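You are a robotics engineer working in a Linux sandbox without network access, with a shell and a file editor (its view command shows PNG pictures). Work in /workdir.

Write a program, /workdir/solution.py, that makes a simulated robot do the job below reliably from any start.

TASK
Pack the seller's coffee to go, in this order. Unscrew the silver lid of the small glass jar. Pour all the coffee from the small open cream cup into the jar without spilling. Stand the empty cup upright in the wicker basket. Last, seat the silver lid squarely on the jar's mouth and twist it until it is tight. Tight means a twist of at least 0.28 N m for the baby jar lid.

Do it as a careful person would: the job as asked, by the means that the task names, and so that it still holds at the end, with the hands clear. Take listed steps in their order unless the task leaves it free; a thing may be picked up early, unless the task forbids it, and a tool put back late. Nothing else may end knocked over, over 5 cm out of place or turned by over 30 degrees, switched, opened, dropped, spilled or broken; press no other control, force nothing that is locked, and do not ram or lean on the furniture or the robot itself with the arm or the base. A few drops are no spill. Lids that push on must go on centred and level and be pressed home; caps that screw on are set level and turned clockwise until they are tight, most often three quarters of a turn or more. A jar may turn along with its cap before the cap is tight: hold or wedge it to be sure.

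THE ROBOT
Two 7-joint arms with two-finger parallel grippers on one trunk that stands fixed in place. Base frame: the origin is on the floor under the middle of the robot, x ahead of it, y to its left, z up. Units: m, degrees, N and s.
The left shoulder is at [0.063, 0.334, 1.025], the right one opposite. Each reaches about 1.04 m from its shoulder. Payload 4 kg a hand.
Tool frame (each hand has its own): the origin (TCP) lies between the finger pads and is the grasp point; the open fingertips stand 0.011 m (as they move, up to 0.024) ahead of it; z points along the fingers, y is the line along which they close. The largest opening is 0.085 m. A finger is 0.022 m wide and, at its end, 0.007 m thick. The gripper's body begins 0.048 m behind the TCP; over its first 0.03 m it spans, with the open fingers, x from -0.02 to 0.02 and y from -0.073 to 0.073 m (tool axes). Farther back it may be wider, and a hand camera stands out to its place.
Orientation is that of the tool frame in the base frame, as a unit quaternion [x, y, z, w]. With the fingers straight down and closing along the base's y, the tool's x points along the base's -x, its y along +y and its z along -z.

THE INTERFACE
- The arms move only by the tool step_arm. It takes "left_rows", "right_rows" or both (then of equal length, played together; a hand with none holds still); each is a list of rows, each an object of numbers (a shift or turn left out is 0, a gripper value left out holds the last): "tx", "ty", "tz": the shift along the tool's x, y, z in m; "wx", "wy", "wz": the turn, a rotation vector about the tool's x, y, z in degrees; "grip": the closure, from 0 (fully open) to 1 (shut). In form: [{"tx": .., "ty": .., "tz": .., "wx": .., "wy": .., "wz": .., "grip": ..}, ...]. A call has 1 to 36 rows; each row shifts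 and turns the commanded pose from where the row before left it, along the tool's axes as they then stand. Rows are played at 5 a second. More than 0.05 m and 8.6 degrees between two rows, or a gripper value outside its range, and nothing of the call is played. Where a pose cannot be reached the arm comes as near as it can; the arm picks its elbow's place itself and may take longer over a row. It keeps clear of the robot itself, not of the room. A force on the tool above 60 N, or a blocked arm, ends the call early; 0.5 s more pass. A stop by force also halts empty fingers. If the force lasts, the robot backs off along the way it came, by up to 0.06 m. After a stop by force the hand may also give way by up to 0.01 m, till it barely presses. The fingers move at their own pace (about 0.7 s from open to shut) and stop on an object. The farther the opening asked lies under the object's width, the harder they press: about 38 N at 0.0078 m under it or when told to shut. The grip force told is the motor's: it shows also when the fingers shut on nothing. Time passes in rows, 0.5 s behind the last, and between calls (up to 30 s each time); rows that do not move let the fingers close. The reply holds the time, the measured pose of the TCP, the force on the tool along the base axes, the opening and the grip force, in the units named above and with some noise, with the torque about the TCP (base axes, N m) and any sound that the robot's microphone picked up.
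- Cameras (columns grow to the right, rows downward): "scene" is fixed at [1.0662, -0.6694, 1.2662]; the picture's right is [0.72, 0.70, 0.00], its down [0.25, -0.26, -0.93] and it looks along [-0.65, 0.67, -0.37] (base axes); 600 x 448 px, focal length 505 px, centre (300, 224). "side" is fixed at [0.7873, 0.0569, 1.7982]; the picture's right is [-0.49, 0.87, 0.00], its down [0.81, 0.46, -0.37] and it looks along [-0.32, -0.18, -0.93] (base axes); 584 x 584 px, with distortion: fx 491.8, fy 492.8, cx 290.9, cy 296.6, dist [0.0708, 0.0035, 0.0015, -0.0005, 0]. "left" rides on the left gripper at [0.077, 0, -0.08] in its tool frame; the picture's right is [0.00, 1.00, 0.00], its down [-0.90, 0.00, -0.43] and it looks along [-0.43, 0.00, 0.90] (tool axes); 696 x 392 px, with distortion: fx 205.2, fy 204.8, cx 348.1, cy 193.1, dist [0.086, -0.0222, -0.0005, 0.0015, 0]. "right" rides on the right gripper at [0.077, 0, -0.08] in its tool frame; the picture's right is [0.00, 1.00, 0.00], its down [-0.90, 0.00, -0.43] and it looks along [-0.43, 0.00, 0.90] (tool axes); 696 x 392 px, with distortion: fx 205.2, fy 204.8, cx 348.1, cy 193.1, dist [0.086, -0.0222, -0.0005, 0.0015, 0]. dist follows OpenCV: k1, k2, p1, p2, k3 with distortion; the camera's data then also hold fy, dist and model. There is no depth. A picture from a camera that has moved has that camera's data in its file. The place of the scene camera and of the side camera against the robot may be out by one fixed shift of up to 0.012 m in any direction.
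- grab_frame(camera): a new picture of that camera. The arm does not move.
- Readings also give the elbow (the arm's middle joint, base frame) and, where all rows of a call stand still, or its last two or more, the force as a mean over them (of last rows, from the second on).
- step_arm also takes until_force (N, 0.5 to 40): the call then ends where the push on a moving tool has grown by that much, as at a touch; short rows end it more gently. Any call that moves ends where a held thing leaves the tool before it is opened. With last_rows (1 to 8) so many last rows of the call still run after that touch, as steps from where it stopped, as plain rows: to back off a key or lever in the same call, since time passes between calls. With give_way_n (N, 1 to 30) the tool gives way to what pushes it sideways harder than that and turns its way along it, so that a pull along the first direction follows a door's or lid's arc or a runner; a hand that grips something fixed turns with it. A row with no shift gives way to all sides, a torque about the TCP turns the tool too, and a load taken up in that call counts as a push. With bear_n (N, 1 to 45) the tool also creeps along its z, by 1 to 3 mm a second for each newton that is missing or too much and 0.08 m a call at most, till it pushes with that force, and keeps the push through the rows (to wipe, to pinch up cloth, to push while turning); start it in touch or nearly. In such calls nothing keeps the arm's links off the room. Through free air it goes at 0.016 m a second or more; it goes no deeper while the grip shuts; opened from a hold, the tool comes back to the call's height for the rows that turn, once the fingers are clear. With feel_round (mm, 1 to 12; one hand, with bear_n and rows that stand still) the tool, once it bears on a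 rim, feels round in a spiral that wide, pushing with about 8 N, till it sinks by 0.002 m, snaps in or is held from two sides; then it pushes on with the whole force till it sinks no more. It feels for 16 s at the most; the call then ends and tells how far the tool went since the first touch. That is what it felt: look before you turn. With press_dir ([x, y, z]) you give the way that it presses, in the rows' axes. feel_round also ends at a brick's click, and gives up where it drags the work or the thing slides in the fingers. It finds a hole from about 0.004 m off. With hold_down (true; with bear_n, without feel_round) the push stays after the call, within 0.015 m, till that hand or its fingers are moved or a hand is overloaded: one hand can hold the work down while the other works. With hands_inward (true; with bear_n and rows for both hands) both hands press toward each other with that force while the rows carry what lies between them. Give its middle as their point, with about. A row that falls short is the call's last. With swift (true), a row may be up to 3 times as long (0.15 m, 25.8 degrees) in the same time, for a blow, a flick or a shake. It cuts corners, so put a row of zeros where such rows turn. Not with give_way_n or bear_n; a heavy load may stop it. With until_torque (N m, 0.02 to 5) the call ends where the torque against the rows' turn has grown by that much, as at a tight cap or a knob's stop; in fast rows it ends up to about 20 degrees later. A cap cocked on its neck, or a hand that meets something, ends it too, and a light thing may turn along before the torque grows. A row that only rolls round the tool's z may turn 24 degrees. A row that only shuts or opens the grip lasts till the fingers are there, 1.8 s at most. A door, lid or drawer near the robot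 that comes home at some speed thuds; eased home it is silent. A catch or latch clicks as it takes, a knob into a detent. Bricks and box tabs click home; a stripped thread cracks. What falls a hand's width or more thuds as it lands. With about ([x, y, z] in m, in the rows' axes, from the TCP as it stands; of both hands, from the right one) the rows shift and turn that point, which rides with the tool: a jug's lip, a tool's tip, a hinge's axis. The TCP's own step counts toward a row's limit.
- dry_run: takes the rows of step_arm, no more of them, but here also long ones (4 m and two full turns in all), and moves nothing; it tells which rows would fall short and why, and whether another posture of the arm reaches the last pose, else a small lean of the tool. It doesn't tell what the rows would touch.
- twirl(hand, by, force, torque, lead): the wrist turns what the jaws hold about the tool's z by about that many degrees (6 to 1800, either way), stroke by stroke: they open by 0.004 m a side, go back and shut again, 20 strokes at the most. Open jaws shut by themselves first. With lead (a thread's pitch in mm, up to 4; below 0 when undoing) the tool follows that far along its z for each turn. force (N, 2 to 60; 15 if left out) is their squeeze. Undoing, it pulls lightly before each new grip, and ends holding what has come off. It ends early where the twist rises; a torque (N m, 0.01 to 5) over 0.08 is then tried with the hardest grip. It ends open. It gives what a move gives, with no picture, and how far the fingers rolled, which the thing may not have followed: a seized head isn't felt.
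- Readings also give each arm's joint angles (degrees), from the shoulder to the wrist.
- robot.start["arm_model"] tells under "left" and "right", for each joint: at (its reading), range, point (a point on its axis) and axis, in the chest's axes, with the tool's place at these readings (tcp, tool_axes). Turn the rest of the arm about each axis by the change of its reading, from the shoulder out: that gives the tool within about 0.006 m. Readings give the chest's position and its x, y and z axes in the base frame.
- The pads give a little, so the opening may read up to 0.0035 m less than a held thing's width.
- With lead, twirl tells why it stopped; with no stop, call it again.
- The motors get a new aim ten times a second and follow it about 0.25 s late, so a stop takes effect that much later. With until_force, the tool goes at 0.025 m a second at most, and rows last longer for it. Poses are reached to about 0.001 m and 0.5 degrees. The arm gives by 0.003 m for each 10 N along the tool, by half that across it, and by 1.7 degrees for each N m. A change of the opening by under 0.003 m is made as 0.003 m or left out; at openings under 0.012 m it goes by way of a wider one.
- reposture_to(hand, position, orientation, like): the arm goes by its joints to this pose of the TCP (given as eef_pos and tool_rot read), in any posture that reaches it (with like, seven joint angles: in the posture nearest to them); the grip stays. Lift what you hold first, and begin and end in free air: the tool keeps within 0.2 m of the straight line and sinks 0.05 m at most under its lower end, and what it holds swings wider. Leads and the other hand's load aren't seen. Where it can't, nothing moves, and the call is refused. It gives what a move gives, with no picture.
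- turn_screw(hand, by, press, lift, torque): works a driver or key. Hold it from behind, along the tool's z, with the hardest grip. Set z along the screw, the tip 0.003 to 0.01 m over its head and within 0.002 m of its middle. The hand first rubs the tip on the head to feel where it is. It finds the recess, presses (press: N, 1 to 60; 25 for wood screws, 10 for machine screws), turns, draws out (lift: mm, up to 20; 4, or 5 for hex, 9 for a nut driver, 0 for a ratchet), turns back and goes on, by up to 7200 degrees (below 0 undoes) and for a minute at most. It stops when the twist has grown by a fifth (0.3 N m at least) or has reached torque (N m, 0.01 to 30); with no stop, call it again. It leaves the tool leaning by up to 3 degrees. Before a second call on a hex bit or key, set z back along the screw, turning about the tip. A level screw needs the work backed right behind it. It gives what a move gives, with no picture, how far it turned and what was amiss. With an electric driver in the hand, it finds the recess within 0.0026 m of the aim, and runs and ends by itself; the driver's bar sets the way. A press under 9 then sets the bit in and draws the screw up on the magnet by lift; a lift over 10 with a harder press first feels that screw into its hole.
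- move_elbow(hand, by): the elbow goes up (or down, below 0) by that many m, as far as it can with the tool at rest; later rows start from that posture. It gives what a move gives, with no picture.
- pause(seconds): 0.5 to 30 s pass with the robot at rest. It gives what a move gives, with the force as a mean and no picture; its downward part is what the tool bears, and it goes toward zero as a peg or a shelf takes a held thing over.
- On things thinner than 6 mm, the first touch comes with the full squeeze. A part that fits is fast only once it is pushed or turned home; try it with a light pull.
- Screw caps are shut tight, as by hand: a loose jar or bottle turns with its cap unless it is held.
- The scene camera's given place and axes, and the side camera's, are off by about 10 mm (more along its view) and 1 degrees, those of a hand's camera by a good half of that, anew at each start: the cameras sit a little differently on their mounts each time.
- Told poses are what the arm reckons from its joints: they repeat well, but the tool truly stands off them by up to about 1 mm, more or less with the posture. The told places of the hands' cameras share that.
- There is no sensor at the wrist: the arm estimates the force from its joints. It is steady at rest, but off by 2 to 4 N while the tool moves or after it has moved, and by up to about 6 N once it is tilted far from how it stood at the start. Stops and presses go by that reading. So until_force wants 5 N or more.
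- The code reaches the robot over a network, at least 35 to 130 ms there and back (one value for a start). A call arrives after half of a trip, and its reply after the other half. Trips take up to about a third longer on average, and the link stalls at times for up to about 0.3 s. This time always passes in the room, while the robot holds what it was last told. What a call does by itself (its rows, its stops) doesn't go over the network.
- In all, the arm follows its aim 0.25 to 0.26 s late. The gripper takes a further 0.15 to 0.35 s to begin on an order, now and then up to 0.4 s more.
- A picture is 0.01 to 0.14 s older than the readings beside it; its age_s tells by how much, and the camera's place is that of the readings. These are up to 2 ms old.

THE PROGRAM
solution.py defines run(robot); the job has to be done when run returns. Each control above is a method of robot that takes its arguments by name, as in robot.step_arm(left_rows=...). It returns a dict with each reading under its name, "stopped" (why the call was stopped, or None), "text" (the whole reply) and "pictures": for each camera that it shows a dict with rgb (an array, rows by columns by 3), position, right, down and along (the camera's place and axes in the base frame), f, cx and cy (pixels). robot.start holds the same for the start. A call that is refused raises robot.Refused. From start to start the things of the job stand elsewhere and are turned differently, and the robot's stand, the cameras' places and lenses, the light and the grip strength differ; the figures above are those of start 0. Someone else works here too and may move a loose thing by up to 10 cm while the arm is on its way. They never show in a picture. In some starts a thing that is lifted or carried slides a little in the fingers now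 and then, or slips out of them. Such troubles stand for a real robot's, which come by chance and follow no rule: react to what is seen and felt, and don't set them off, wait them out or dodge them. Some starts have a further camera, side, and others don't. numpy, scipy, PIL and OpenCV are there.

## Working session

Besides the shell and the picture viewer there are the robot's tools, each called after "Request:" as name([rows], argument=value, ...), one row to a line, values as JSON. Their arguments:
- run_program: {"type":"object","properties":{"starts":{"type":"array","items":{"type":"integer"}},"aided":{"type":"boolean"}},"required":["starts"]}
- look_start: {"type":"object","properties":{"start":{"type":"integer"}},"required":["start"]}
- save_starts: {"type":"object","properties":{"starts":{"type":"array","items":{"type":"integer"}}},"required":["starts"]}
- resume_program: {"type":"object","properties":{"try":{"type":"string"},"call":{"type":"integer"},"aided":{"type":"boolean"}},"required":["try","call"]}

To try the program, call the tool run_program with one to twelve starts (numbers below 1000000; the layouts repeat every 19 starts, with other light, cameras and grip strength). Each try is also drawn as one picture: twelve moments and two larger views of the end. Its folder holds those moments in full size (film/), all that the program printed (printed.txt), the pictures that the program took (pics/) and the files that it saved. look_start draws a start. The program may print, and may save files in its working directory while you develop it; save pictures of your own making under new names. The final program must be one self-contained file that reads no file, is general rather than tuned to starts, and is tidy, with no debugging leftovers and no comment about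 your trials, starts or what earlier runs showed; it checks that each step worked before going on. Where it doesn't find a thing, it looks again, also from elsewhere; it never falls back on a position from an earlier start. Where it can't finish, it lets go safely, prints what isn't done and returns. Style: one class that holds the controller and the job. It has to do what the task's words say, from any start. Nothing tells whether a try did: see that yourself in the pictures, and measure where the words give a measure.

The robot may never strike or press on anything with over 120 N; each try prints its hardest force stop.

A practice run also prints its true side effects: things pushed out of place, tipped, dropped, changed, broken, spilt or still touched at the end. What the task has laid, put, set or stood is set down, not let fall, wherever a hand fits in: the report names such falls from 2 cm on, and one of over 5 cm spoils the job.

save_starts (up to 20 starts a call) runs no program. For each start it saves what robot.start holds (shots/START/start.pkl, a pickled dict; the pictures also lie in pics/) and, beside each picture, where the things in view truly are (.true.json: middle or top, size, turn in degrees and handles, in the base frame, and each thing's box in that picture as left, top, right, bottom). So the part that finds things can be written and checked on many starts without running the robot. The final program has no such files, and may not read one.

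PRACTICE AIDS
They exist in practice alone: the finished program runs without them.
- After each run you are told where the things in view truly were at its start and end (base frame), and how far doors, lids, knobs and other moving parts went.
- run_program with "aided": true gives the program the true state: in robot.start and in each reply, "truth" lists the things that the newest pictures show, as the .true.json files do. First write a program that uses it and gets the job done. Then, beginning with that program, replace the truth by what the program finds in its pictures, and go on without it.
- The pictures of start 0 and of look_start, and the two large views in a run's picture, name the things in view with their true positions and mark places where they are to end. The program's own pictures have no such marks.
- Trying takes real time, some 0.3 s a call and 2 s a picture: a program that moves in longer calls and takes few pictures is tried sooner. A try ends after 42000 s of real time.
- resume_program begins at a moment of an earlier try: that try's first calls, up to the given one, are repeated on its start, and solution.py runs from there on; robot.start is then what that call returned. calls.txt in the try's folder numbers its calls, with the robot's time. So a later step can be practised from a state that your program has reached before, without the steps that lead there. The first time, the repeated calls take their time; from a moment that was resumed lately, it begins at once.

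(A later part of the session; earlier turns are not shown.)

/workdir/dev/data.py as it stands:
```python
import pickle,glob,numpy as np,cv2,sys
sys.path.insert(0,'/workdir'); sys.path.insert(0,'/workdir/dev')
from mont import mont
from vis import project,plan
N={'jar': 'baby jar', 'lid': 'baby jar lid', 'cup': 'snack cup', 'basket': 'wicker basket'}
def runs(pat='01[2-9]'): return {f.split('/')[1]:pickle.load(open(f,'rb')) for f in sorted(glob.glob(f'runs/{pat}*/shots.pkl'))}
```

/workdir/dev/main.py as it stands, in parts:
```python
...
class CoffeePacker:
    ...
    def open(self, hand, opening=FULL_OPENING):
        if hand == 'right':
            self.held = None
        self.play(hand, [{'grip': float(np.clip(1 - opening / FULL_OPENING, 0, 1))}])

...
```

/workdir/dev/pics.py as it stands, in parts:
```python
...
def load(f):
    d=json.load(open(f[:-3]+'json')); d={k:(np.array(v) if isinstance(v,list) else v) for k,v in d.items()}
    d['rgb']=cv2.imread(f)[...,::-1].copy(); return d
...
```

Request:
run_program(starts=[135,136,137,138,139,140,141,142,143,144,145,146])

```text
start 135: the program ran to its end; ended at 371 s after 196 calls; force stops 0; side effects: none; picture: runs/038_start135/film.png
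truly, at the start (base frame, m): baby jar middle [0.63, -0.15, 0.831], turned 180.0 degrees; snack cup middle [0.495, -0.339, 0.826], turned 112.0 degrees; wicker basket top [0.568, 0.055, 0.807], turned 92.0 degrees; wicker basket middle [0.568, 0.055, 0.841], turned 92.0 degrees; baby jar lid middle [0.63, -0.15, 0.858], turned 180.0 degrees
truly, at the end (base frame, m): baby jar middle [0.629, -0.153, 0.831], turned -176.0 degrees; snack cup middle [0.582, 0.061, 0.833], turned 112.0 degrees; wicker basket top [0.568, 0.055, 0.807], turned 92.0 degrees; baby jar lid middle [0.629, -0.153, 0.858], turned -110.0 degrees; pepper-labeled shaker flap middle [0.766, -0.178, 0.865], turned to -0.0 degrees (shut 0.0, open 120.0); salt-labeled shaker flap middle [0.77, -0.267, 0.865], turned to -0.0 degrees (shut 0.0, open 120.0); pepper-labeled shaker top middle [0.79, -0.18, 0.858], turned 175.0 degrees; pepper-labeled shaker middle [0.79, -0.18, 0.83], turned 175.0 degrees; kitchen scale tare button middle [0.764, -0.07, 0.819], slid to -0.0 (shut 0.0, open 0.002); salt-labeled shaker top middle [0.79, -0.265, 0.858], turned -176.0 degrees; wicker basket middle [0.568, 0.055, 0.841], turned 92.0 degrees; salt-labeled shaker middle [0.79, -0.265, 0.83], turned -176.0 degrees; scale power switch middle [0.764, 0.052, 0.822], slid to 0.0 (shut 0.0, open 0.008); kitchen scale middle [0.85, -0.015, 0.809], turned -90.0 degrees; serving bowl middle [0.81, -0.415, 0.83], turned 180.0 degrees; coin middle [0.76, 0.15, 0.801], turned 180.0 degrees
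truly, parts that move: salt-labeled shaker flap turns from 0 (shut) to 120 (open) degrees: -0 at the start, -0 to -0 on the way, -0 at the end; pepper-labeled shaker flap turns from 0 (shut) to 120 (open) degrees: -0 at the start, -0 to -0 on the way, -0 at the end; kitchen scale tare button slides from 0 (shut) to 2 (open) mm: -0 at the start, -0 to -0 on the way, -0 at the end; scale power switch slides from 0 (shut) to 8 (open) mm: 0 at the start, 0 to 0 on the way, 0 at the end; dial turns from 0 (shut) to 355 (open) degrees: 0 at the start, 0 to 0 on the way, 0 at the end
The coffee is packed.

start 136: the program ran to its end; ended at 347 s after 195 calls; force stops 0; side effects: none; picture: runs/038_start136/film.png
truly, at the start (base frame, m): baby jar middle [0.63, -0.05, 0.831], turned 180.0 degrees; snack cup middle [0.59, -0.155, 0.826], turned -26.0 degrees; wicker basket top [0.579, 0.214, 0.807], turned 180.0 degrees; wicker basket middle [0.579, 0.214, 0.841], turned 180.0 degrees; baby jar lid middle [0.63, -0.05, 0.858], turned 180.0 degrees; salt-labeled shaker flap middle [0.77, -0.167, 0.865], turned to -0.0 degrees (shut 0.0, open 120.0); pepper-labeled shaker flap middle [0.766, -0.078, 0.865], turned to -0.0 degrees (shut 0.0, open 120.0)
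truly, at the end (base frame, m): baby jar middle [0.631, -0.048, 0.831], turned -177.0 degrees; snack cup middle [0.588, 0.222, 0.833], turned -43.0 degrees; wicker basket top [0.579, 0.214, 0.807], turned 180.0 degrees; baby jar lid middle [0.631, -0.048, 0.858], turned -117.0 degrees; pepper-labeled shaker flap middle [0.766, -0.078, 0.865], turned to -0.0 degrees (shut 0.0, open 120.0); salt-labeled shaker flap middle [0.77, -0.167, 0.865], turned to -0.0 degrees (shut 0.0, open 120.0); pepper-labeled shaker top middle [0.79, -0.08, 0.858], turned 175.0 degrees; pepper-labeled shaker middle [0.79, -0.08, 0.83], turned 175.0 degrees; kitchen scale tare button middle [0.764, 0.03, 0.819], slid to -0.0 (shut 0.0, open 0.002); salt-labeled shaker top middle [0.79, -0.165, 0.858], turned -176.0 degrees; salt-labeled shaker middle [0.79, -0.165, 0.83], turned -176.0 degrees; scale power switch middle [0.764, 0.152, 0.822], slid to 0.0 (shut 0.0, open 0.008); wicker basket middle [0.579, 0.214, 0.841], turned 180.0 degrees; kitchen scale middle [0.85, 0.085, 0.809], turned -90.0 degrees; serving bowl middle [0.81, -0.315, 0.83], turned 180.0 degrees; coin middle [0.76, 0.25, 0.801], turned 180.0 degrees
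truly, parts that move: salt-labeled shaker flap turns from 0 (shut) to 120 (open) degrees: -0 at the start, -0 to -0 on the way, -0 at the end; pepper-labeled shaker flap turns from 0 (shut) to 120 (open) degrees: -0 at the start, -0 to -0 on the way, -0 at the end; kitchen scale tare button slides from 0 (shut) to 2 (open) mm: -0 at the start, -0 to -0 on the way, -0 at the end; scale power switch slides from 0 (shut) to 8 (open) mm: 0 at the start, 0 to 0 on the way, 0 at the end; dial turns from 0 (shut) to 355 (open) degrees: 0 at the start, 0 to 0 on the way, 0 at the end
The coffee is packed.

start 137: the program ran to its end; ended at 359 s after 196 calls; force stops 0; side effects: none; picture: runs/038_start137/film.png
truly, at the start (base frame, m): baby jar middle [0.63, -0.15, 0.831], turned 180.0 degrees; snack cup middle [0.654, -0.448, 0.826], turned -125.0 degrees; wicker basket top [0.555, 0.141, 0.807], turned 102.0 degrees; wicker basket middle [0.555, 0.141, 0.841], turned 102.0 degrees; baby jar lid middle [0.63, -0.15, 0.858], turned 180.0 degrees
truly, at the end (base frame, m): baby jar middle [0.627, -0.152, 0.831], turned -176.0 degrees; snack cup middle [0.57, 0.149, 0.833], turned -61.0 degrees; wicker basket top [0.555, 0.141, 0.807], turned 102.0 degrees; baby jar lid middle [0.627, -0.152, 0.858], turned -109.0 degrees; pepper-labeled shaker flap middle [0.766, -0.178, 0.865], turned to -0.0 degrees (shut 0.0, open 120.0); salt-labeled shaker flap middle [0.77, -0.267, 0.865], turned to -0.0 degrees (shut 0.0, open 120.0); pepper-labeled shaker top middle [0.79, -0.18, 0.858], turned 175.0 degrees; pepper-labeled shaker middle [0.79, -0.18, 0.83], turned 175.0 degrees; kitchen scale tare button middle [0.764, -0.07, 0.819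], slid to -0.0 (shut 0.0, open 0.002); salt-labeled shaker top middle [0.79, -0.265, 0.858], turned -176.0 degrees; salt-labeled shaker middle [0.79, -0.265, 0.83], turned -176.0 degrees; scale power switch middle [0.764, 0.052, 0.822], slid to 0.0 (shut 0.0, open 0.008); kitchen scale middle [0.85, -0.015, 0.809], turned -90.0 degrees; wicker basket middle [0.555, 0.141, 0.841], turned 102.0 degrees; serving bowl middle [0.81, -0.415, 0.83], turned 180.0 degrees; coin middle [0.76, 0.15, 0.801], turned 180.0 degrees
truly, parts that move: salt-labeled shaker flap turns from 0 (shut) to 120 (open) degrees: -0 at the start, -0 to -0 on the way, -0 at the end; pepper-labeled shaker flap turns from 0 (shut) to 120 (open) degrees: -0 at the start, -0 to -0 on the way, -0 at the end; kitchen scale tare button slides from 0 (shut) to 2 (open) mm: -0 at the start, -0 to -0 on the way, -0 at the end; scale power switch slides from 0 (shut) to 8 (open) mm: 0 at the start, 0 to 0 on the way, 0 at the end; dial turns from 0 (shut) to 355 (open) degrees: 0 at the start, 0 to 0 on the way, 0 at the end
The coffee is packed.

start 138: the program ran to its end; ended at 375 s after 194 calls; force stops 0; side effects: none; picture: runs/038_start138/film.png
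truly, at the start (base frame, m): baby jar middle [0.63, -0.1, 0.831], turned 180.0 degrees; snack cup middle [0.644, -0.328, 0.826], turned 124.0 degrees; wicker basket top [0.565, 0.219, 0.807], turned 68.0 degrees; wicker basket middle [0.565, 0.219, 0.841], turned 68.0 degrees; baby jar lid middle [0.63, -0.1, 0.858], turned 180.0 degrees; scale power switch middle [0.764, 0.102, 0.822], slid to 0.0 (shut 0.0, open 0.008)
truly, at the end (base frame, m): baby jar middle [0.63, -0.101, 0.831], turned -179.0 degrees; snack cup middle [0.564, 0.218, 0.833], turned 152.0 degrees; wicker basket top [0.565, 0.219, 0.807], turned 68.0 degrees; baby jar lid middle [0.63, -0.101, 0.858], turned -130.0 degrees; pepper-labeled shaker flap middle [0.766, -0.128, 0.865], turned to -0.0 degrees (shut 0.0, open 120.0); salt-labeled shaker flap middle [0.77, -0.217, 0.865], turned to -0.0 degrees (shut 0.0, open 120.0); pepper-labeled shaker top middle [0.79, -0.13, 0.858], turned 175.0 degrees; pepper-labeled shaker middle [0.79, -0.13, 0.83], turned 175.0 degrees; kitchen scale tare button middle [0.764, -0.02, 0.819], slid to -0.0 (shut 0.0, open 0.002); salt-labeled shaker top middle [0.79, -0.215, 0.858], turned -176.0 degrees; salt-labeled shaker middle [0.79, -0.215, 0.83], turned -176.0 degrees; scale power switch middle [0.764, 0.102, 0.822], slid to 0.0 (shut 0.0, open 0.008); kitchen scale middle [0.85, 0.035, 0.809], turned -90.0 degrees; serving bowl middle [0.81, -0.365, 0.83], turned 180.0 degrees; wicker basket middle [0.565, 0.219, 0.841], turned 68.0 degrees; coin middle [0.76, 0.2, 0.801], turned 180.0 degrees
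truly, parts that move: scale power switch slides from 0 (shut) to 8 (open) mm: 0 at the start, 0 to 0 on the way, 0 at the end; salt-labeled shaker flap turns from 0 (shut) to 120 (open) degrees: -0 at the start, -0 to -0 on the way, -0 at the end; pepper-labeled shaker flap turns from 0 (shut) to 120 (open) degrees: -0 at the start, -0 to -0 on the way, -0 at the end; kitchen scale tare button slides from 0 (shut) to 2 (open) mm: -0 at the start, -0 to -0 on the way, -0 at the end; dial turns from 0 (shut) to 355 (open) degrees: 0 at the start, 0 to 0 on the way, 0 at the end
The coffee is packed.

start 139: the program ran to its end; ended at 362 s after 194 calls; force stops 0; side effects: none; picture: runs/038_start139/film.png
truly, at the start (base frame, m): baby jar middle [0.68, -0.05, 0.831], turned 180.0 degrees; snack cup middle [0.611, -0.192, 0.826], turned 140.0 degrees; wicker basket top [0.62, 0.245, 0.807], turned 89.0 degrees; wicker basket middle [0.62, 0.245, 0.841], turned 89.0 degrees; baby jar lid middle [0.68, -0.05, 0.858], turned 180.0 degrees
truly, at the end (base frame, m): baby jar middle [0.678, -0.048, 0.831], turned -175.0 degrees; snack cup middle [0.621, 0.247, 0.833], turned -179.0 degrees; wicker basket top [0.62, 0.245, 0.807], turned 89.0 degrees; baby jar lid middle [0.678, -0.048, 0.858], turned -128.0 degrees; pepper-labeled shaker flap middle [0.816, -0.078, 0.865], turned to -0.0 degrees (shut 0.0, open 120.0); salt-labeled shaker flap middle [0.82, -0.166, 0.865], turned to -0.0 degrees (shut 0.0, open 120.0); pepper-labeled shaker top middle [0.84, -0.08, 0.858], turned 175.0 degrees; pepper-labeled shaker middle [0.84, -0.08, 0.83], turned 175.0 degrees; kitchen scale tare button middle [0.814, 0.03, 0.819], slid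 to -0.0 (shut 0.0, open 0.002); salt-labeled shaker top middle [0.84, -0.165, 0.858], turned -176.0 degrees; salt-labeled shaker middle [0.84, -0.165, 0.83], turned -176.0 degrees; scale power switch middle [0.814, 0.152, 0.822], slid to 0.0 (shut 0.0, open 0.008); kitchen scale middle [0.9, 0.085, 0.809], turned -90.0 degrees; wicker basket middle [0.62, 0.245, 0.841], turned 89.0 degrees; serving bowl middle [0.86, -0.315, 0.83], turned 180.0 degrees; coin middle [0.81, 0.25, 0.801], turned -180.0 degrees
truly, parts that move: salt-labeled shaker flap turns from 0 (shut) to 120 (open) degrees: -0 at the start, -0 to -0 on the way, -0 at the end; pepper-labeled shaker flap turns from 0 (shut) to 120 (open) degrees: -0 at the start, -0 to -0 on the way, -0 at the end; kitchen scale tare button slides from 0 (shut) to 2 (open) mm: -0 at the start, -0 to -0 on the way, -0 at the end; scale power switch slides from 0 (shut) to 8 (open) mm: 0 at the start, 0 to 0 on the way, 0 at the end; dial turns from 0 (shut) to 355 (open) degrees: 0 at the start, 0 to 0 on the way, 0 at the end
The coffee is packed.

start 140: the program ran to its end; ended at 361 s after 196 calls; force stops 0; side effects: none; picture: runs/038_start140/film.png
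truly, at the start (base frame, m): baby jar middle [0.63, -0.1, 0.831], turned 180.0 degrees; snack cup middle [0.64, -0.203, 0.826], turned 49.0 degrees; wicker basket top [0.572, 0.214, 0.807], turned 175.0 degrees; wicker basket middle [0.572, 0.214, 0.841], turned 175.0 degrees; baby jar lid middle [0.63, -0.1, 0.858], turned 180.0 degrees; scale power switch middle [0.764, 0.102, 0.822], slid to 0.0 (shut 0.0, open 0.008)
truly, at the end (base frame, m): baby jar middle [0.631, -0.097, 0.831], turned -177.0 degrees; snack cup middle [0.573, 0.217, 0.833], turned 47.0 degrees; wicker basket top [0.572, 0.214, 0.807], turned 175.0 degrees; baby jar lid middle [0.631, -0.097, 0.858], turned -109.0 degrees; pepper-labeled shaker flap middle [0.766, -0.128, 0.865], turned to -0.0 degrees (shut 0.0, open 120.0); salt-labeled shaker flap middle [0.77, -0.217, 0.865], turned to -0.0 degrees (shut 0.0, open 120.0); pepper-labeled shaker top middle [0.79, -0.13, 0.858], turned 175.0 degrees; pepper-labeled shaker middle [0.79, -0.13, 0.83], turned 175.0 degrees; kitchen scale tare button middle [0.764, -0.02, 0.819], slid to -0.0 (shut 0.0, open 0.002); salt-labeled shaker top middle [0.79, -0.215, 0.858], turned -176.0 degrees; salt-labeled shaker middle [0.79, -0.215, 0.83], turned -176.0 degrees; scale power switch middle [0.764, 0.102, 0.822], slid to 0.0 (shut 0.0, open 0.008); kitchen scale middle [0.85, 0.035, 0.809], turned -90.0 degrees; wicker basket middle [0.572, 0.214, 0.841], turned 175.0 degrees; serving bowl middle [0.81, -0.365, 0.83], turned 180.0 degrees; coin middle [0.76, 0.2, 0.801], turned 180.0 degrees
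truly, parts that move: scale power switch slides from 0 (shut) to 8 (open) mm: 0 at the start, 0 to 0 on the way, 0 at the end; salt-labeled shaker flap turns from 0 (shut) to 120 (open) degrees: -0 at the start, -0 to -0 on the way, -0 at the end; pepper-labeled shaker flap turns from 0 (shut) to 120 (open) degrees: -0 at the start, -0 to -0 on the way, -0 at the end; kitchen scale tare button slides from 0 (shut) to 2 (open) mm: -0 at the start, -0 to -0 on the way, -0 at the end; dial turns from 0 (shut) to 355 (open) degrees: 0 at the start, 0 to 0 on the way, 0 at the end
The coffee is packed.

start 141: the program ran to its end; ended at 358 s after 197 calls; force stops 0; side effects: none; picture: runs/038_start141/film.png
truly, at the start (base frame, m): baby jar middle [0.63, -0.1, 0.831], turned 180.0 degrees; snack cup middle [0.665, -0.384, 0.826], turned 93.0 degrees; wicker basket top [0.569, 0.1, 0.807], turned 161.0 degrees; wicker basket middle [0.569, 0.1, 0.841], turned 161.0 degrees; baby jar lid middle [0.63, -0.1, 0.858], turned 180.0 degrees; scale power switch middle [0.764, 0.102, 0.822], slid to 0.0 (shut 0.0, open 0.008)
truly, at the end (base frame, m): baby jar middle [0.629, -0.103, 0.831], turned -178.0 degrees; snack cup middle [0.581, 0.099, 0.833], turned -4.0 degrees; wicker basket top [0.569, 0.1, 0.807], turned 161.0 degrees; baby jar lid middle [0.629, -0.103, 0.858], turned -110.0 degrees; pepper-labeled shaker flap middle [0.766, -0.128, 0.865], turned to -0.0 degrees (shut 0.0, open 120.0); salt-labeled shaker flap middle [0.77, -0.217, 0.865], turned to -0.0 degrees (shut 0.0, open 120.0); pepper-labeled shaker top middle [0.79, -0.13, 0.858], turned 175.0 degrees; pepper-labeled shaker middle [0.79, -0.13, 0.83],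 turned 175.0 degrees; kitchen scale tare button middle [0.764, -0.02, 0.819], slid to -0.0 (shut 0.0, open 0.002); salt-labeled shaker top middle [0.79, -0.215, 0.858], turned -176.0 degrees; wicker basket middle [0.569, 0.1, 0.841], turned 161.0 degrees; salt-labeled shaker middle [0.79, -0.215, 0.83], turned -176.0 degrees; scale power switch middle [0.764, 0.102, 0.822], slid to 0.0 (shut 0.0, open 0.008); kitchen scale middle [0.85, 0.035, 0.809], turned -90.0 degrees; serving bowl middle [0.81, -0.365, 0.83], turned 180.0 degrees; coin middle [0.76, 0.2, 0.801], turned 180.0 degrees
truly, parts that move: scale power switch slides from 0 (shut) to 8 (open) mm: 0 at the start, 0 to 0 on the way, 0 at the end; salt-labeled shaker flap turns from 0 (shut) to 120 (open) degrees: -0 at the start, -0 to -0 on the way, -0 at the end; pepper-labeled shaker flap turns from 0 (shut) to 120 (open) degrees: -0 at the start, -0 to -0 on the way, -0 at the end; kitchen scale tare button slides from 0 (shut) to 2 (open) mm: -0 at the start, -0 to -0 on the way, -0 at the end; dial turns from 0 (shut) to 355 (open) degrees: 0 at the start, 0 to 0 on the way, 0 at the end
The coffee is packed.

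start 142: the program ran to its end; ended at 354 s after 194 calls; force stops 0; side effects: none; picture: runs/038_start142/film.png
truly, at the start (base frame, m): baby jar middle [0.68, -0.1, 0.831], turned 180.0 degrees; snack cup middle [0.599, -0.338, 0.826], turned -94.0 degrees; wicker basket top [0.622, 0.272, 0.807], turned 93.0 degrees
truly, at the end (base frame, m): baby jar middle [0.68, -0.101, 0.831], turned -179.0 degrees; snack cup middle [0.624, 0.274, 0.833], turned -134.0 degrees; wicker basket top [0.622, 0.272, 0.807], turned 93.0 degrees; baby jar lid middle [0.68, -0.101, 0.858], turned -110.0 degrees; pepper-labeled shaker flap middle [0.816, -0.128, 0.865], turned to -0.0 degrees (shut 0.0, open 120.0); salt-labeled shaker flap middle [0.82, -0.216, 0.865], turned to -0.0 degrees (shut 0.0, open 120.0); pepper-labeled shaker top middle [0.84, -0.13, 0.858], turned 175.0 degrees; pepper-labeled shaker middle [0.84, -0.13, 0.83], turned 175.0 degrees; kitchen scale tare button middle [0.814, -0.02, 0.819], slid to -0.0 (shut 0.0, open 0.002); salt-labeled shaker top middle [0.84, -0.215, 0.858], turned -176.0 degrees; salt-labeled shaker middle [0.84, -0.215, 0.83], turned -176.0 degrees; scale power switch middle [0.814, 0.102, 0.822], slid to 0.0 (shut 0.0, open 0.008); kitchen scale middle [0.9, 0.035, 0.809], turned -90.0 degrees; serving bowl middle [0.86, -0.365, 0.83], turned 180.0 degrees; coin middle [0.81, 0.2, 0.801], turned -180.0 degrees; wicker basket middle [0.622, 0.272, 0.841], turned 93.0 degrees
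truly, parts that move: pepper-labeled shaker flap turns from 0 (shut) to 120 (open) degrees: -0 at the start, -0 to -0 on the way, -0 at the end; salt-labeled shaker flap turns from 0 (shut) to 120 (open) degrees: -0 at the start, -0 to -0 on the way, -0 at the end; kitchen scale tare button slides from 0 (shut) to 2 (open) mm: -0 at the start, -0 to -0 on the way, -0 at the end; scale power switch slides from 0 (shut) to 8 (open) mm: 0 at the start, 0 to 0 on the way, 0 at the end; dial turns from 0 (shut) to 355 (open) degrees: 0 at the start, 0 to 0 on the way, 0 at the end
The coffee is packed.

start 143: the program ran to its end; ended at 353 s after 195 calls; force stops 0; side effects: none; picture: runs/038_start143/film.png
truly, at the start (base frame, m): baby jar middle [0.68, -0.1, 0.831], turned 180.0 degrees; snack cup middle [0.576, -0.353, 0.826], turned -92.0 degrees; wicker basket top [0.621, 0.17, 0.807], turned 88.0 degrees; wicker basket middle [0.621, 0.17, 0.841], turned 88.0 degrees; baby jar lid middle [0.68, -0.1, 0.858], turned 180.0 degrees
truly, at the end (base frame, m): baby jar middle [0.678, -0.099, 0.831], turned -175.0 degrees; snack cup middle [0.619, 0.169, 0.833], turned -137.0 degrees; wicker basket top [0.621, 0.17, 0.807], turned 88.0 degrees; baby jar lid middle [0.678, -0.099, 0.858], turned -109.0 degrees; pepper-labeled shaker flap middle [0.816, -0.128, 0.865], turned to -0.0 degrees (shut 0.0, open 120.0); salt-labeled shaker flap middle [0.82, -0.216, 0.865], turned to -0.0 degrees (shut 0.0, open 120.0); pepper-labeled shaker top middle [0.84, -0.13, 0.858], turned 175.0 degrees; pepper-labeled shaker middle [0.84, -0.13, 0.83], turned 175.0 degrees; kitchen scale tare button middle [0.814, -0.02, 0.819], slid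 to -0.0 (shut 0.0, open 0.002); salt-labeled shaker top middle [0.84, -0.215, 0.858], turned -176.0 degrees; salt-labeled shaker middle [0.84, -0.215, 0.83], turned -176.0 degrees; scale power switch middle [0.814, 0.102, 0.822], slid to 0.0 (shut 0.0, open 0.008); wicker basket middle [0.621, 0.17, 0.841], turned 88.0 degrees; kitchen scale middle [0.9, 0.035, 0.809], turned -90.0 degrees; serving bowl middle [0.86, -0.365, 0.83], turned 180.0 degrees; coin middle [0.81, 0.2, 0.801], turned -180.0 degrees
truly, parts that move: pepper-labeled shaker flap turns from 0 (shut) to 120 (open) degrees: -0 at the start, -0 to -0 on the way, -0 at the end; salt-labeled shaker flap turns from 0 (shut) to 120 (open) degrees: -0 at the start, -0 to -0 on the way, -0 at the end; kitchen scale tare button slides from 0 (shut) to 2 (open) mm: -0 at the start, -0 to -0 on the way, -0 at the end; scale power switch slides from 0 (shut) to 8 (open) mm: 0 at the start, 0 to 0 on the way, 0 at the end; dial turns from 0 (shut) to 355 (open) degrees: 0 at the start, 0 to 0 on the way, 0 at the end
The coffee is packed.

start 144: the program ran to its end; ended at 352 s after 194 calls; force stops 0; side effects: none; picture: runs/038_start144/film.png
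truly, at the start (base frame, m): baby jar middle [0.63, -0.15, 0.831], turned 180.0 degrees; snack cup middle [0.487, -0.12, 0.826], turned -174.0 degrees; wicker basket top [0.577, 0.306, 0.807], turned -180.0 degrees; baby jar lid middle [0.63, -0.15, 0.858], turned 180.0 degrees; pepper-labeled shaker flap middle [0.766, -0.178, 0.865], turned to -0.0 degrees (shut 0.0, open 120.0)
truly, at the end (base frame, m): baby jar middle [0.63, -0.15, 0.831], turned -179.0 degrees; snack cup middle [0.586, 0.325, 0.833], turned 157.0 degrees; wicker basket top [0.577, 0.306, 0.807], turned -180.0 degrees; baby jar lid middle [0.63, -0.15, 0.858], turned 0.0 degrees; pepper-labeled shaker flap middle [0.766, -0.178, 0.865], turned to -0.0 degrees (shut 0.0, open 120.0); salt-labeled shaker flap middle [0.77, -0.267, 0.865], turned to -0.0 degrees (shut 0.0, open 120.0); pepper-labeled shaker top middle [0.79, -0.18, 0.858], turned 175.0 degrees; pepper-labeled shaker middle [0.79, -0.18, 0.83], turned 175.0 degrees; kitchen scale tare button middle [0.764, -0.07, 0.819], slid to -0.0 (shut 0.0, open 0.002); salt-labeled shaker top middle [0.79, -0.265, 0.858], turned -176.0 degrees; salt-labeled shaker middle [0.79, -0.265, 0.83], turned -176.0 degrees; scale power switch middle [0.764, 0.052, 0.822], slid to 0.0 (shut 0.0, open 0.008); kitchen scale middle [0.85, -0.015, 0.809], turned -90.0 degrees; serving bowl middle [0.81, -0.415, 0.83], turned 180.0 degrees; coin middle [0.76, 0.15, 0.801], turned 180.0 degrees; dial middle [0.99, -0.17, 0.848], turned to 0.0 degrees (shut 0.0, open 355.0)
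truly, parts that move: pepper-labeled shaker flap turns from 0 (shut) to 120 (open) degrees: -0 at the start, -0 to -0 on the way, -0 at the end; salt-labeled shaker flap turns from 0 (shut) to 120 (open) degrees: -0 at the start, -0 to -0 on the way, -0 at the end; kitchen scale tare button slides from 0 (shut) to 2 (open) mm: -0 at the start, -0 to -0 on the way, -0 at the end; scale power switch slides from 0 (shut) to 8 (open) mm: 0 at the start, 0 to 0 on the way, 0 at the end; dial turns from 0 (shut) to 355 (open) degrees: 0 at the start, 0 to 0 on the way, 0 at the end; spray bottle trigger turns from 0 (shut) to 20 (open) degrees: -0 at the start, -0 to -0 on the way, -0 at the end
The coffee is packed.

start 145: the program ran to its end; ended at 363 s after 198 calls; force stops 0; side effects: none; picture: runs/038_start145/film.png
truly, at the start (base frame, m): baby jar middle [0.63, -0.15, 0.831], turned 180.0 degrees; snack cup middle [0.618, -0.372, 0.826], turned -74.0 degrees; wicker basket top [0.6, 0.139, 0.807], turned 92.0 degrees; wicker basket middle [0.6, 0.139, 0.841], turned 92.0 degrees; baby jar lid middle [0.63, -0.15, 0.858], turned 180.0 degrees
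truly, at the end (base frame, m): baby jar middle [0.628, -0.148, 0.831], turned -176.0 degrees; snack cup middle [0.601, 0.151, 0.833], turned 72.0 degrees; wicker basket top [0.6, 0.139, 0.807], turned 92.0 degrees; baby jar lid middle [0.628, -0.148, 0.858], turned -134.0 degrees; pepper-labeled shaker flap middle [0.766, -0.178, 0.865], turned to -0.0 degrees (shut 0.0, open 120.0); salt-labeled shaker flap middle [0.77, -0.267, 0.865], turned to -0.0 degrees (shut 0.0, open 120.0); pepper-labeled shaker top middle [0.79, -0.18, 0.858], turned 175.0 degrees; pepper-labeled shaker middle [0.79, -0.18, 0.83], turned 175.0 degrees; kitchen scale tare button middle [0.764, -0.07, 0.819], slid to -0.0 (shut 0.0, open 0.002); salt-labeled shaker top middle [0.79, -0.265, 0.858], turned -176.0 degrees; salt-labeled shaker middle [0.79, -0.265, 0.83], turned -176.0 degrees; scale power switch middle [0.764, 0.052, 0.822], slid to 0.0 (shut 0.0, open 0.008); wicker basket middle [0.6, 0.139, 0.841], turned 92.0 degrees; kitchen scale middle [0.85, -0.015, 0.809], turned -90.0 degrees; serving bowl middle [0.81, -0.415, 0.83], turned 180.0 degrees; coin middle [0.76, 0.15, 0.801], turned 180.0 degrees
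truly, parts that move: salt-labeled shaker flap turns from 0 (shut) to 120 (open) degrees: -0 at the start, -0 to -0 on the way, -0 at the end; pepper-labeled shaker flap turns from 0 (shut) to 120 (open) degrees: -0 at the start, -0 to -0 on the way, -0 at the end; kitchen scale tare button slides from 0 (shut) to 2 (open) mm: -0 at the start, -0 to -0 on the way, -0 at the end; scale power switch slides from 0 (shut) to 8 (open) mm: 0 at the start, 0 to 0 on the way, 0 at the end; dial turns from 0 (shut) to 355 (open) degrees: 0 at the start, 0 to 0 on the way, 0 at the end
The coffee is packed.

start 146: the program ran to its end; ended at 361 s after 196 calls; force stops 0; side effects: none; picture: runs/038_start146/film.png
truly, at the start (base frame, m): baby jar middle [0.63, -0.05, 0.831], turned 180.0 degrees; snack cup middle [0.552, -0.369, 0.826], turned -37.0 degrees; wicker basket top [0.566, 0.19, 0.807], turned 1.0 degrees; wicker basket middle [0.566, 0.19, 0.841], turned 1.0 degrees; baby jar lid middle [0.63, -0.05, 0.858], turned 180.0 degrees; scale power switch middle [0.764, 0.152, 0.822], slid to 0.0 (shut 0.0, open 0.008); kitchen scale tare button middle [0.764, 0.03, 0.819], slid to -0.0 (shut 0.0, open 0.002); salt-labeled shaker flap middle [0.77, -0.167, 0.865], turned to -0.0 degrees (shut 0.0, open 120.0)
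truly, at the end (base frame, m): baby jar middle [0.628, -0.051, 0.831], turned -176.0 degrees; snack cup middle [0.568, 0.194, 0.833], turned 47.0 degrees; wicker basket top [0.566, 0.19, 0.807], turned 1.0 degrees; baby jar lid middle [0.628, -0.051, 0.858], turned -139.0 degrees; pepper-labeled shaker flap middle [0.766, -0.078, 0.865], turned to -0.0 degrees (shut 0.0, open 120.0); salt-labeled shaker flap middle [0.77, -0.167, 0.865], turned to -0.0 degrees (shut 0.0, open 120.0); pepper-labeled shaker top middle [0.79, -0.08, 0.858], turned 175.0 degrees; pepper-labeled shaker middle [0.79, -0.08, 0.83], turned 175.0 degrees; kitchen scale tare button middle [0.764, 0.03, 0.819], slid to -0.0 (shut 0.0, open 0.002); salt-labeled shaker top middle [0.79, -0.165, 0.858], turned -176.0 degrees; salt-labeled shaker middle [0.79, -0.165, 0.83], turned -176.0 degrees; wicker basket middle [0.566, 0.19, 0.841], turned 1.0 degrees; scale power switch middle [0.764, 0.152, 0.822], slid to 0.0 (shut 0.0, open 0.008); kitchen scale middle [0.85, 0.085, 0.809], turned -90.0 degrees; serving bowl middle [0.81, -0.315, 0.83], turned 180.0 degrees; coin middle [0.76, 0.25, 0.801], turned 180.0 degrees
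truly, parts that move: scale power switch slides from 0 (shut) to 8 (open) mm: 0 at the start, 0 to 0 on the way, 0 at the end; kitchen scale tare button slides from 0 (shut) to 2 (open) mm: -0 at the start, -0 to -0 on the way, -0 at the end; salt-labeled shaker flap turns from 0 (shut) to 120 (open) degrees: -0 at the start, -0 to -0 on the way, -0 at the end; pepper-labeled shaker flap turns from 0 (shut) to 120 (open) degrees: -0 at the start, -0 to -0 on the way, -0 at the end; dial turns from 0 (shut) to 355 (open) degrees: 0 at the start, 0 to 0 on the way, 0 at the end
The coffee is packed.
```

View /workdir/runs/038_start135/film.png

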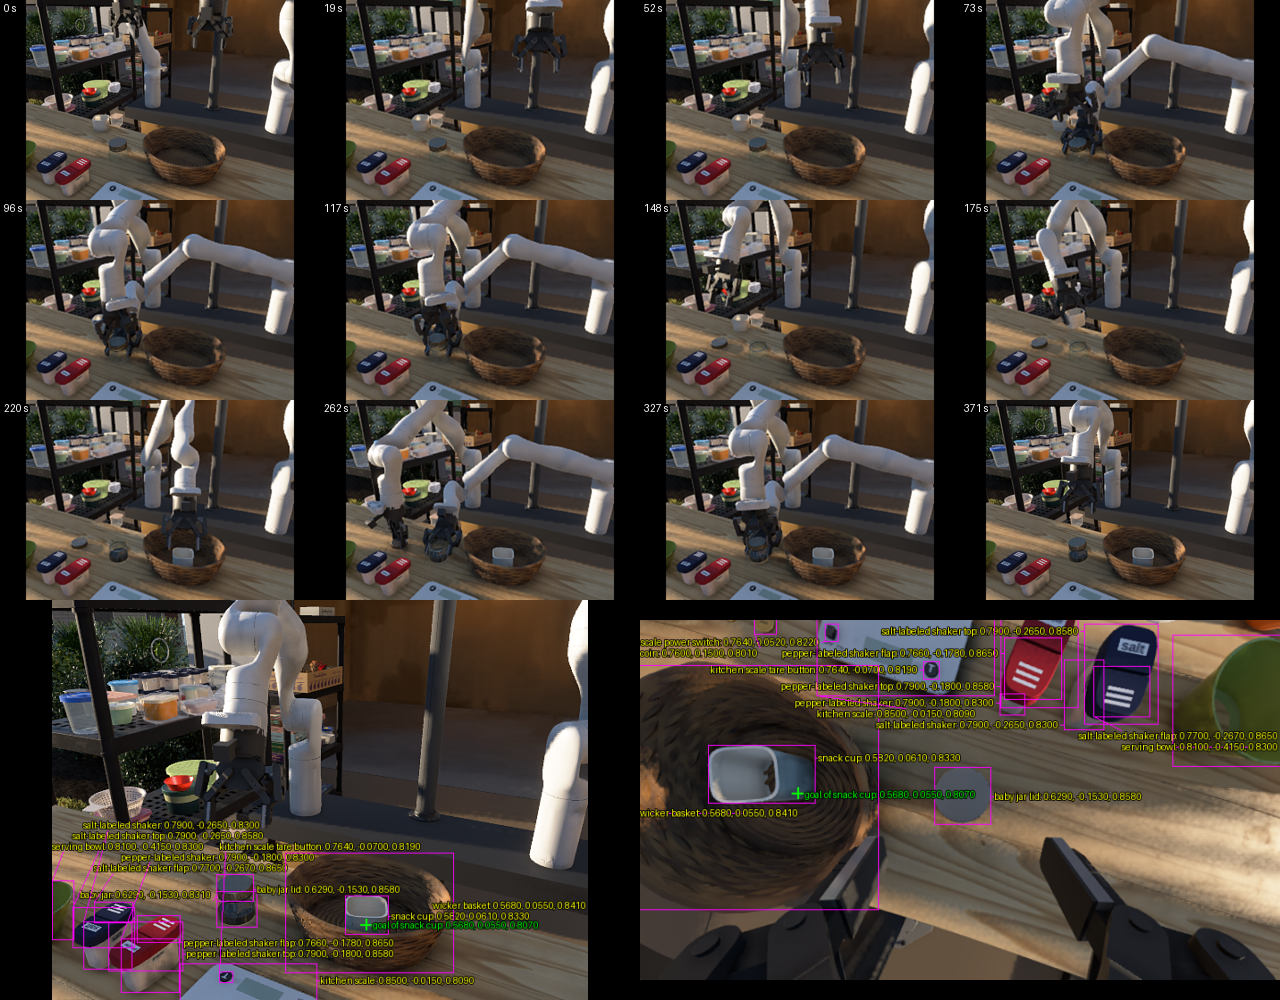

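```bash
cd /workdir && ls runs/038_start135 runs/038_start135/film; ls runs/038_start135/pics | tail -8; ls runs/038_start135/pics | wc -l; tail -45 runs/038_start135/calls.txt | cut -c1-260; cat dev/chk.py; cat dev/stain.py
```

```text
runs/038_start135:
calls.txt
film
film.png
pics
printed.txt
solution.py

runs/038_start135/film:
00_0s.png
01_19s.png
02_52s.png
03_73s.png
04_96s.png
05_117s.png
06_148s.png
07_175s.png
08_220s.png
09_262s.png
10_327s.png
11_371s.png
165_right.json
165_right.png
167_right.json
167_right.png
171_right.json
171_right.png
233_right.json
233_right.png
106
152 296.1 s step_arm
153 297.4 s step_arm
154 300.1 s step_arm
155 301.8 s step_arm
156 303.2 s step_arm
157 304.7 s step_arm
158 306.1 s step_arm
159 307.6 s step_arm
160 309.1 s step_arm
161 310.6 s step_arm
162 312.0 s step_arm
163 313.5 s step_arm
164 314.9 s step_arm
165 316.4 s step_arm
166 317.8 s step_arm
167 320.5 s step_arm
168 322.4 s step_arm
169 323.9 s step_arm
170 325.4 s step_arm
171 326.8 s step_arm
172 328.3 s step_arm
173 329.7 s step_arm
174 331.2 s step_arm
175 332.6 s step_arm
176 334.1 s step_arm
177 335.6 s step_arm
178 337.0 s step_arm
179 338.3 s step_arm
180 341.2 s step_arm
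181 343.2 s step_arm
182 344.6 s step_arm
183 346.1 s step_arm
184 347.6 s step_arm
185 349.0 s step_arm
186 350.5 s step_arm
187 351.9 s step_arm
188 353.4 s step_arm
189 354.6 s step_arm
190 356.8 s step_arm
191 358.1 s step_arm
192 359.4 s step_arm
193 362.4 s step_arm
194 369.5 s reposture_to
195 370.9 s step_arm
196 371.1 s grab_frame
from data import *
import main, re
class Rb: start={}
ims=[]
for k,sh in runs(sys.argv[1]).items():
    L=[l for l in open(f'runs/{k}/log.txt') if 'tighten' in l and re.match(r'\d',l)]
    tw=[];rest=0
    for l in L:
        r,lf=map(float,re.search(r'Tz (\S+) (\S+)',l).groups())
        if 'shut_on' in l: rest=lf
        if 'regrip' not in l: tw.append((r,lf-rest))
    tw=np.array(tw); print(k,'free R %.2f L %.2f'%tuple(tw[3:-8].mean(0)),' '.join('%.2f/%.2f'%(a,-b) for a,b in tw[-6:]))
    s=[s for s in sh if s['tag'].startswith('shut_jar>find') and s['open']][1]
    a=main.CoffeePacker(Rb); P=a.prepare(s['pic']); c=a.pixels(P,a.point(s['places']['jar'],.02)).astype(int)
    im=cv2.resize(np.ascontiguousarray(P['rgb'][c[1]-65:c[1]+65,c[0]-65:c[0]+65]),None,fx=2.3,fy=2.3,interpolation=cv2.INTER_CUBIC)
    ims.append(cv2.putText(im,k.split('start')[1],(5,18),0,.6,(255,255,0),1))
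while len(ims)%5: ims.append(ims[0]*0)
cv2.imwrite('/tmp/a.png',np.vstack([np.hstack(ims[i:i+5]) for i in range(0,len(ims),5)])[...,::-1])
from data import *
import main, re
from scipy.spatial.transform import Rotation
from scipy.ndimage import map_coordinates
class Rb: start={}
ims=[]
for pat in sys.argv[1:]:
  for k,sh in runs(pat).items():
    try:
        s=[s for s in sh if s['tag'].startswith('shut_jar>find') and s['open']][1]
        g=[s for s in sh if s['tag'].startswith('pour>check_grip')][-1]
    except IndexError: continue
    L=[l for l in open(f'runs/{k}/log.txt') if re.match(r'\d+ \S+ pour r ',l)]
    end=np.array(eval(re.search(r'r (\[.*?\])',L[1]).group(1)))
    a=main.CoffeePacker(Rb); a.reading=g['state']; a.grip=g['grip']; a.places=g['places']; a.mount=g['mount']; a.wood=g['wood']
    az=a.azimuth(a.pose('right')[1][:,2])
    side=min((-1,1),key=lambda sd:np.linalg.norm(a.pouring_way(sd,az,[111])[0][0]-end))
    def spoutdir(t):
        p,R=a.pouring_way(side,az,[t])[0]; up=(R@a.grip[1])[:,2]; return a.azimuth(up)
    sp=spoutdir(60)
    P=a.prepare(s['pic']); jar=s['places']['jar']
    u,v=np.meshgrid(np.linspace(-.09,.09,225),np.linspace(.09,-.09,225))
    pts=a.point(jar,0)+v[...,None]*a.heading(sp)+(-side*u)[...,None]*a.heading(sp+90)
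    im=np.stack([np.nan_to_num(a.sample(P,P['rgb'][...,c].astype(float),pts)) for c in range(3)],-1)
    im=np.clip(im*130/np.median(im[...,0]),0,255).astype(np.uint8).copy()
    cv2.circle(im,(112,112),41,(0,255,0),1)
    ims.append(cv2.putText(im,k.split('start')[1]+' s%d'%side,(5,18),0,.5,(255,255,0),1))
    if len(ims)==1: print('spout az-hand az at tilts',[round(a.wrap(spoutdir(t)-az)*side) for t in (10,30,45,60,75,90,110)])
while len(ims)%8: ims.append(ims[0]*0)
cv2.imwrite('/tmp/a.png',np.vstack([np.hstack(ims[i:i+8]) for i in range(0,len(ims),8)])[...,::-1])
```

```bash
cd /workdir && cat > dev/ends.py <<'EOF'
import sys, glob, cv2, numpy as np
ims=[]
for d in sorted(glob.glob(f'/workdir/runs/{sys.argv[1]}')):
    f=sorted(glob.glob(d+'/pics/*_right.png'))[-1]
    im=cv2.imread(f)[20:270,0:500]
    im=np.clip(im*(120/np.median(im[...,2])),0,255).astype(np.uint8)
    im=cv2.resize(im,None,fx=0.9,fy=0.9)
    ims.append(cv2.putText(im.copy(),d.split('start')[1],(5,18),0,.6,(0,255,255),2))
while len(ims)%3: ims.append(ims[0]*0)
cv2.imwrite('/tmp/a.png',np.vstack([np.hstack(ims[i:i+3]) for i in range(0,len(ims),3)]))
EOF
python3 dev/ends.py '038_*'; cat runs/038_start*/printed.txt | sort | uniq -c; cat dev/spy.py; ls runs/038_start135/pics | tr '\n' ' ' | cut -c1-900
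```

```text
     12 The coffee is packed.

import pickle, traceback, time
class Spy(CoffeePacker):
    def __init__(s, robot):
        super().__init__(robot); s.shots = []; s.n = 0; s.logf = open('log.txt', 'w'); s.truth = {}; s.slid = []
    def log(s, *a, show=False):
        print(*a, file=s.logf, flush=True)
        if show: print(*a)
    def who(s):
        return '>'.join(f.name for f in traceback.extract_stack()[-9:-2] if f.name not in ('run', 'work', 'call', 'play', 'push', '<module>', 'main', '_run_code', '_run_module_as_main', 'move', 'attempt'))
    def call(s, control, **a):
        try: super().call(control, **a)
        finally: s.n += 1
        r = s.reading
        h = 'left' if 'left_rows' in a or a.get('hand') == 'left' else 'right'
        ex = ' / '.join(l for l in r['text'].split('\n') if l and not l.startswith(('stops so far', 'left_', 'right_', 'chest', 't:', 'left joints', 'right joints')))
        if control != 'grab_frame':
            s.log(s.n, '%.1f' % r['t'], s.who(), h[0], r[h + '_eef_pos'], 'q', np.round(r[h + '_joint angles']).astype(int).tolist(), 'F', r[h + '_contact_force'], 'Tz', r['right_ft_torque'][2], r['left_ft_torque'][2], 'w', r[h + '_grip_width'], r[h + '_finger_force'], ex[:200])
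            if ex and 'as much as was asked' not in ex and 'every row is in' not in ex: print(s.n, s.who(), ex[:110])
        else:
            s.shots.append(dict(tag=s.who(), n=s.n, pic=dict(r['pictures']['right']), places=dict(s.places), held=s.held, open=s.jar_open, full=s.cup_full, grip=s.grip, mount=s.mount, wood=s.wood, state={k: v for k, v in r.items() if k not in ('pictures', 'text', 'truth')}))
        for t in (r.get('truth') or []):
            if isinstance(t, dict) and 'centre' in t and 'yaw' in t and 'tilt' in t:
                o = s.truth.get(t['name']); s.truth[t['name']] = t
                if not o or np.linalg.norm(np.subtract(o['centre'], t['centre'])) > 0.002 or o['tilt'] != t['tilt']: s.log('      TRUE', t['name'], t['centre'], t['yaw'], t['tilt'])
        if control == 'grab_frame': s.shots[-1]['truth'] = dict(s.truth)
    def search(s, picture, look, height, place, span=0.0):
        t0 = time.process_time(); m, p = super().search(picture, look, height, place, span)
        s.log('     see', s.n, '#%d' % (len(s.shots) - 1), look, height, 'span', span, '%.2f' % m, np.round(p, 4).tolist(), '%.1fs' % (time.process_time() - t0)); return m, p
    def stays(s, name):
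        old = s.places[name]; ok = super().stays(name)
        if not ok: s.log('MOVED', name, np.round(old, 3), np.round(s.places[name], 3), 'call', s.n, s.who(), show=True)
        return ok
    def calibrate(s, pictures):
        super().calibrate(pictures); s.log('   calib', np.round(s.mount, 4), s.places['jar'])
    def follow_grip(s):
        r = super().follow_grip(); d = (s.grip[0] - s.first_grip[0]) * 1e3
        s.log('   in hand', s.held, s.n, np.round(d, 1), 'tilt %.1f' % r[1]); s.slid.append('%s%.0f/%.0f' % (s.held[0], r[0] * 1e3, r[1]))
        return r
    def tighten(s, azimuth):
        r = super().tighten(azimuth); s.log('turn', r, show=True); return r
    def let_go(s):
        s.log('LET GO', s.n, traceback.format_exc()); print('  at call', s.n); super().let_go()
def run(robot):
    a = Spy(robot)
    try: a.work()
    finally: print('t=%.0f' % a.reading['t'], a.n, ' '.join(a.slid)); pickle.dump(a.shots, open('shots.pkl', 'wb'))
000_left.json 000_left.png 000_right.json 000_right.png 000_scene.json 000_scene.png 000_side.json 000_side.png 005_right.json 005_right.png 007_right.json 007_right.png 010_right.json 010_right.png 012_right.json 012_right.png 015_right.json 015_right.png 018_right.json 018_right.png 020_right.json 020_right.png 024_right.json 024_right.png 026_right.json 026_right.png 029_right.json 029_right.png 033_right.json 033_right.png 035_right.json 035_right.png 038_right.json 038_right.png 040_right.json 040_right.png 066_right.json 066_right.png 068_right.json 068_right.png 072_right.json 072_right.png 085_right.json 085_right.png 088_right.json 088_right.png 091_right.json 091_right.png 093_right.json 093_right.png 097_right.json 097_right.png 099_right.json 099_right.png 102_right.json 102_right.png 105_right.json 105_right.png 106_right.json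 106_right.png 114_right.json 114_right.png 115_r
```

View /tmp/a.png

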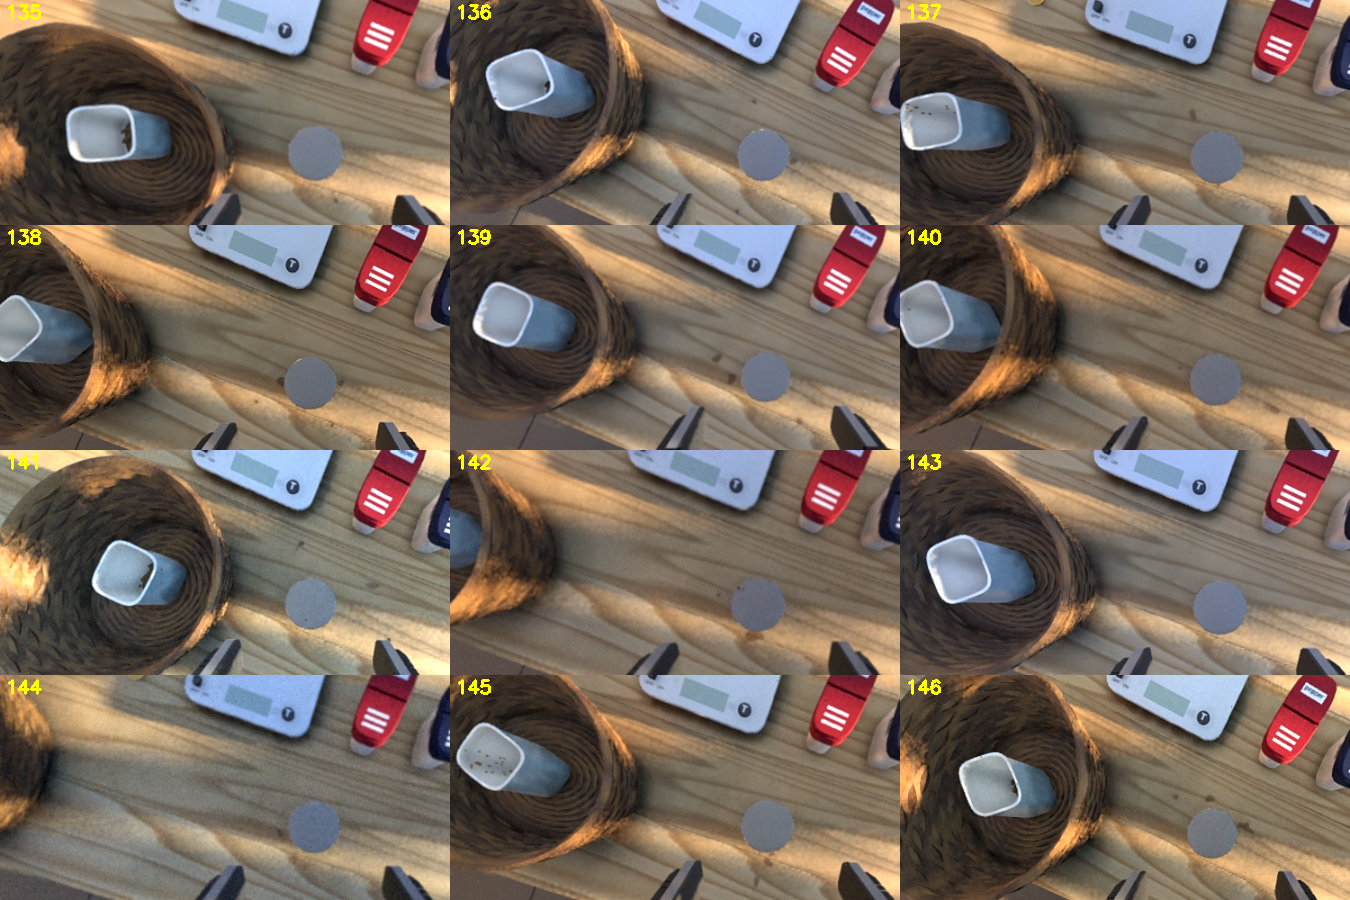

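```bash
cd /workdir && cat > dev/cups.py <<'EOF'
import sys, glob, json, cv2, numpy as np, re
ims=[]
for d in sorted(glob.glob(f'/workdir/runs/{sys.argv[1]}')):
    fs=sorted(glob.glob(d+'/pics/*_right.png'))
    J=[json.load(open(f[:-3]+'json')) for f in fs]
    # the picture from above the cup in the basket: the last one taken left of y = 0 of the jar line
    half=[(j['position'][1],i) for i,j in enumerate(J) if i>30]
    top=max(half)[0]
    i=max(i for y,i in half if y>top-0.06 and abs(J[i]['along'][2])>0.95)
    row=[]
    for k,half_size in ((i,45),(i+2,75)):
        im=cv2.imread(fs[k]); im=np.clip(im*(120/np.median(cv2.imread(fs[5])[:180,:,2])),0,255).astype(np.uint8)
        row.append(cv2.resize(im[193-half_size:193+half_size,348-half_size:348+half_size],(220,220),interpolation=cv2.INTER_CUBIC))
    ims.append(cv2.putText(np.hstack(row),d.split('start')[1],(5,18),0,.6,(0,255,255),2))
while len(ims)%3: ims.append(ims[0]*0)
cv2.imwrite('/tmp/a.png',np.vstack([np.hstack(ims[i:i+3]) for i in range(0,len(ims),3)]))
EOF
python3 dev/cups.py '038_*'; tail -11 runs/038_start144/calls.txt
cat > solution.py <<'EOF'
def run(robot):
    r = robot.start
    print('at the last tightening step: right Tz', r['right_ft_torque'][2], 'left Tz', r['left_ft_torque'][2], 'width', r['right_grip_width'])
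    r = robot.step_arm(right_rows=[{'grip': 0.15}])
    r = robot.step_arm(right_rows=[{'grip': 1.0}])
    r = robot.pause(seconds=1)
    print('at rest after a new grip', r['right_ft_torque'][2], r['left_ft_torque'][2])
    out = []
    for _ in range(12):
        r = robot.step_arm(right_rows=[{'wz': -0.5}, {}, {}])
        out.append('%.2f/%.2f' % (r['right_ft_torque'][2], r['left_ft_torque'][2]))
    print('undoing in half degrees', ' '.join(out))
EOF
```

```text
184 333.5 s step_arm
185 334.9 s step_arm
186 336.2 s step_arm
187 337.4 s step_arm
188 338.7 s step_arm
189 339.9 s step_arm
190 341.0 s step_arm
191 343.7 s step_arm
192 350.7 s reposture_to
193 352.2 s step_arm
194 352.3 s grab_frame
```

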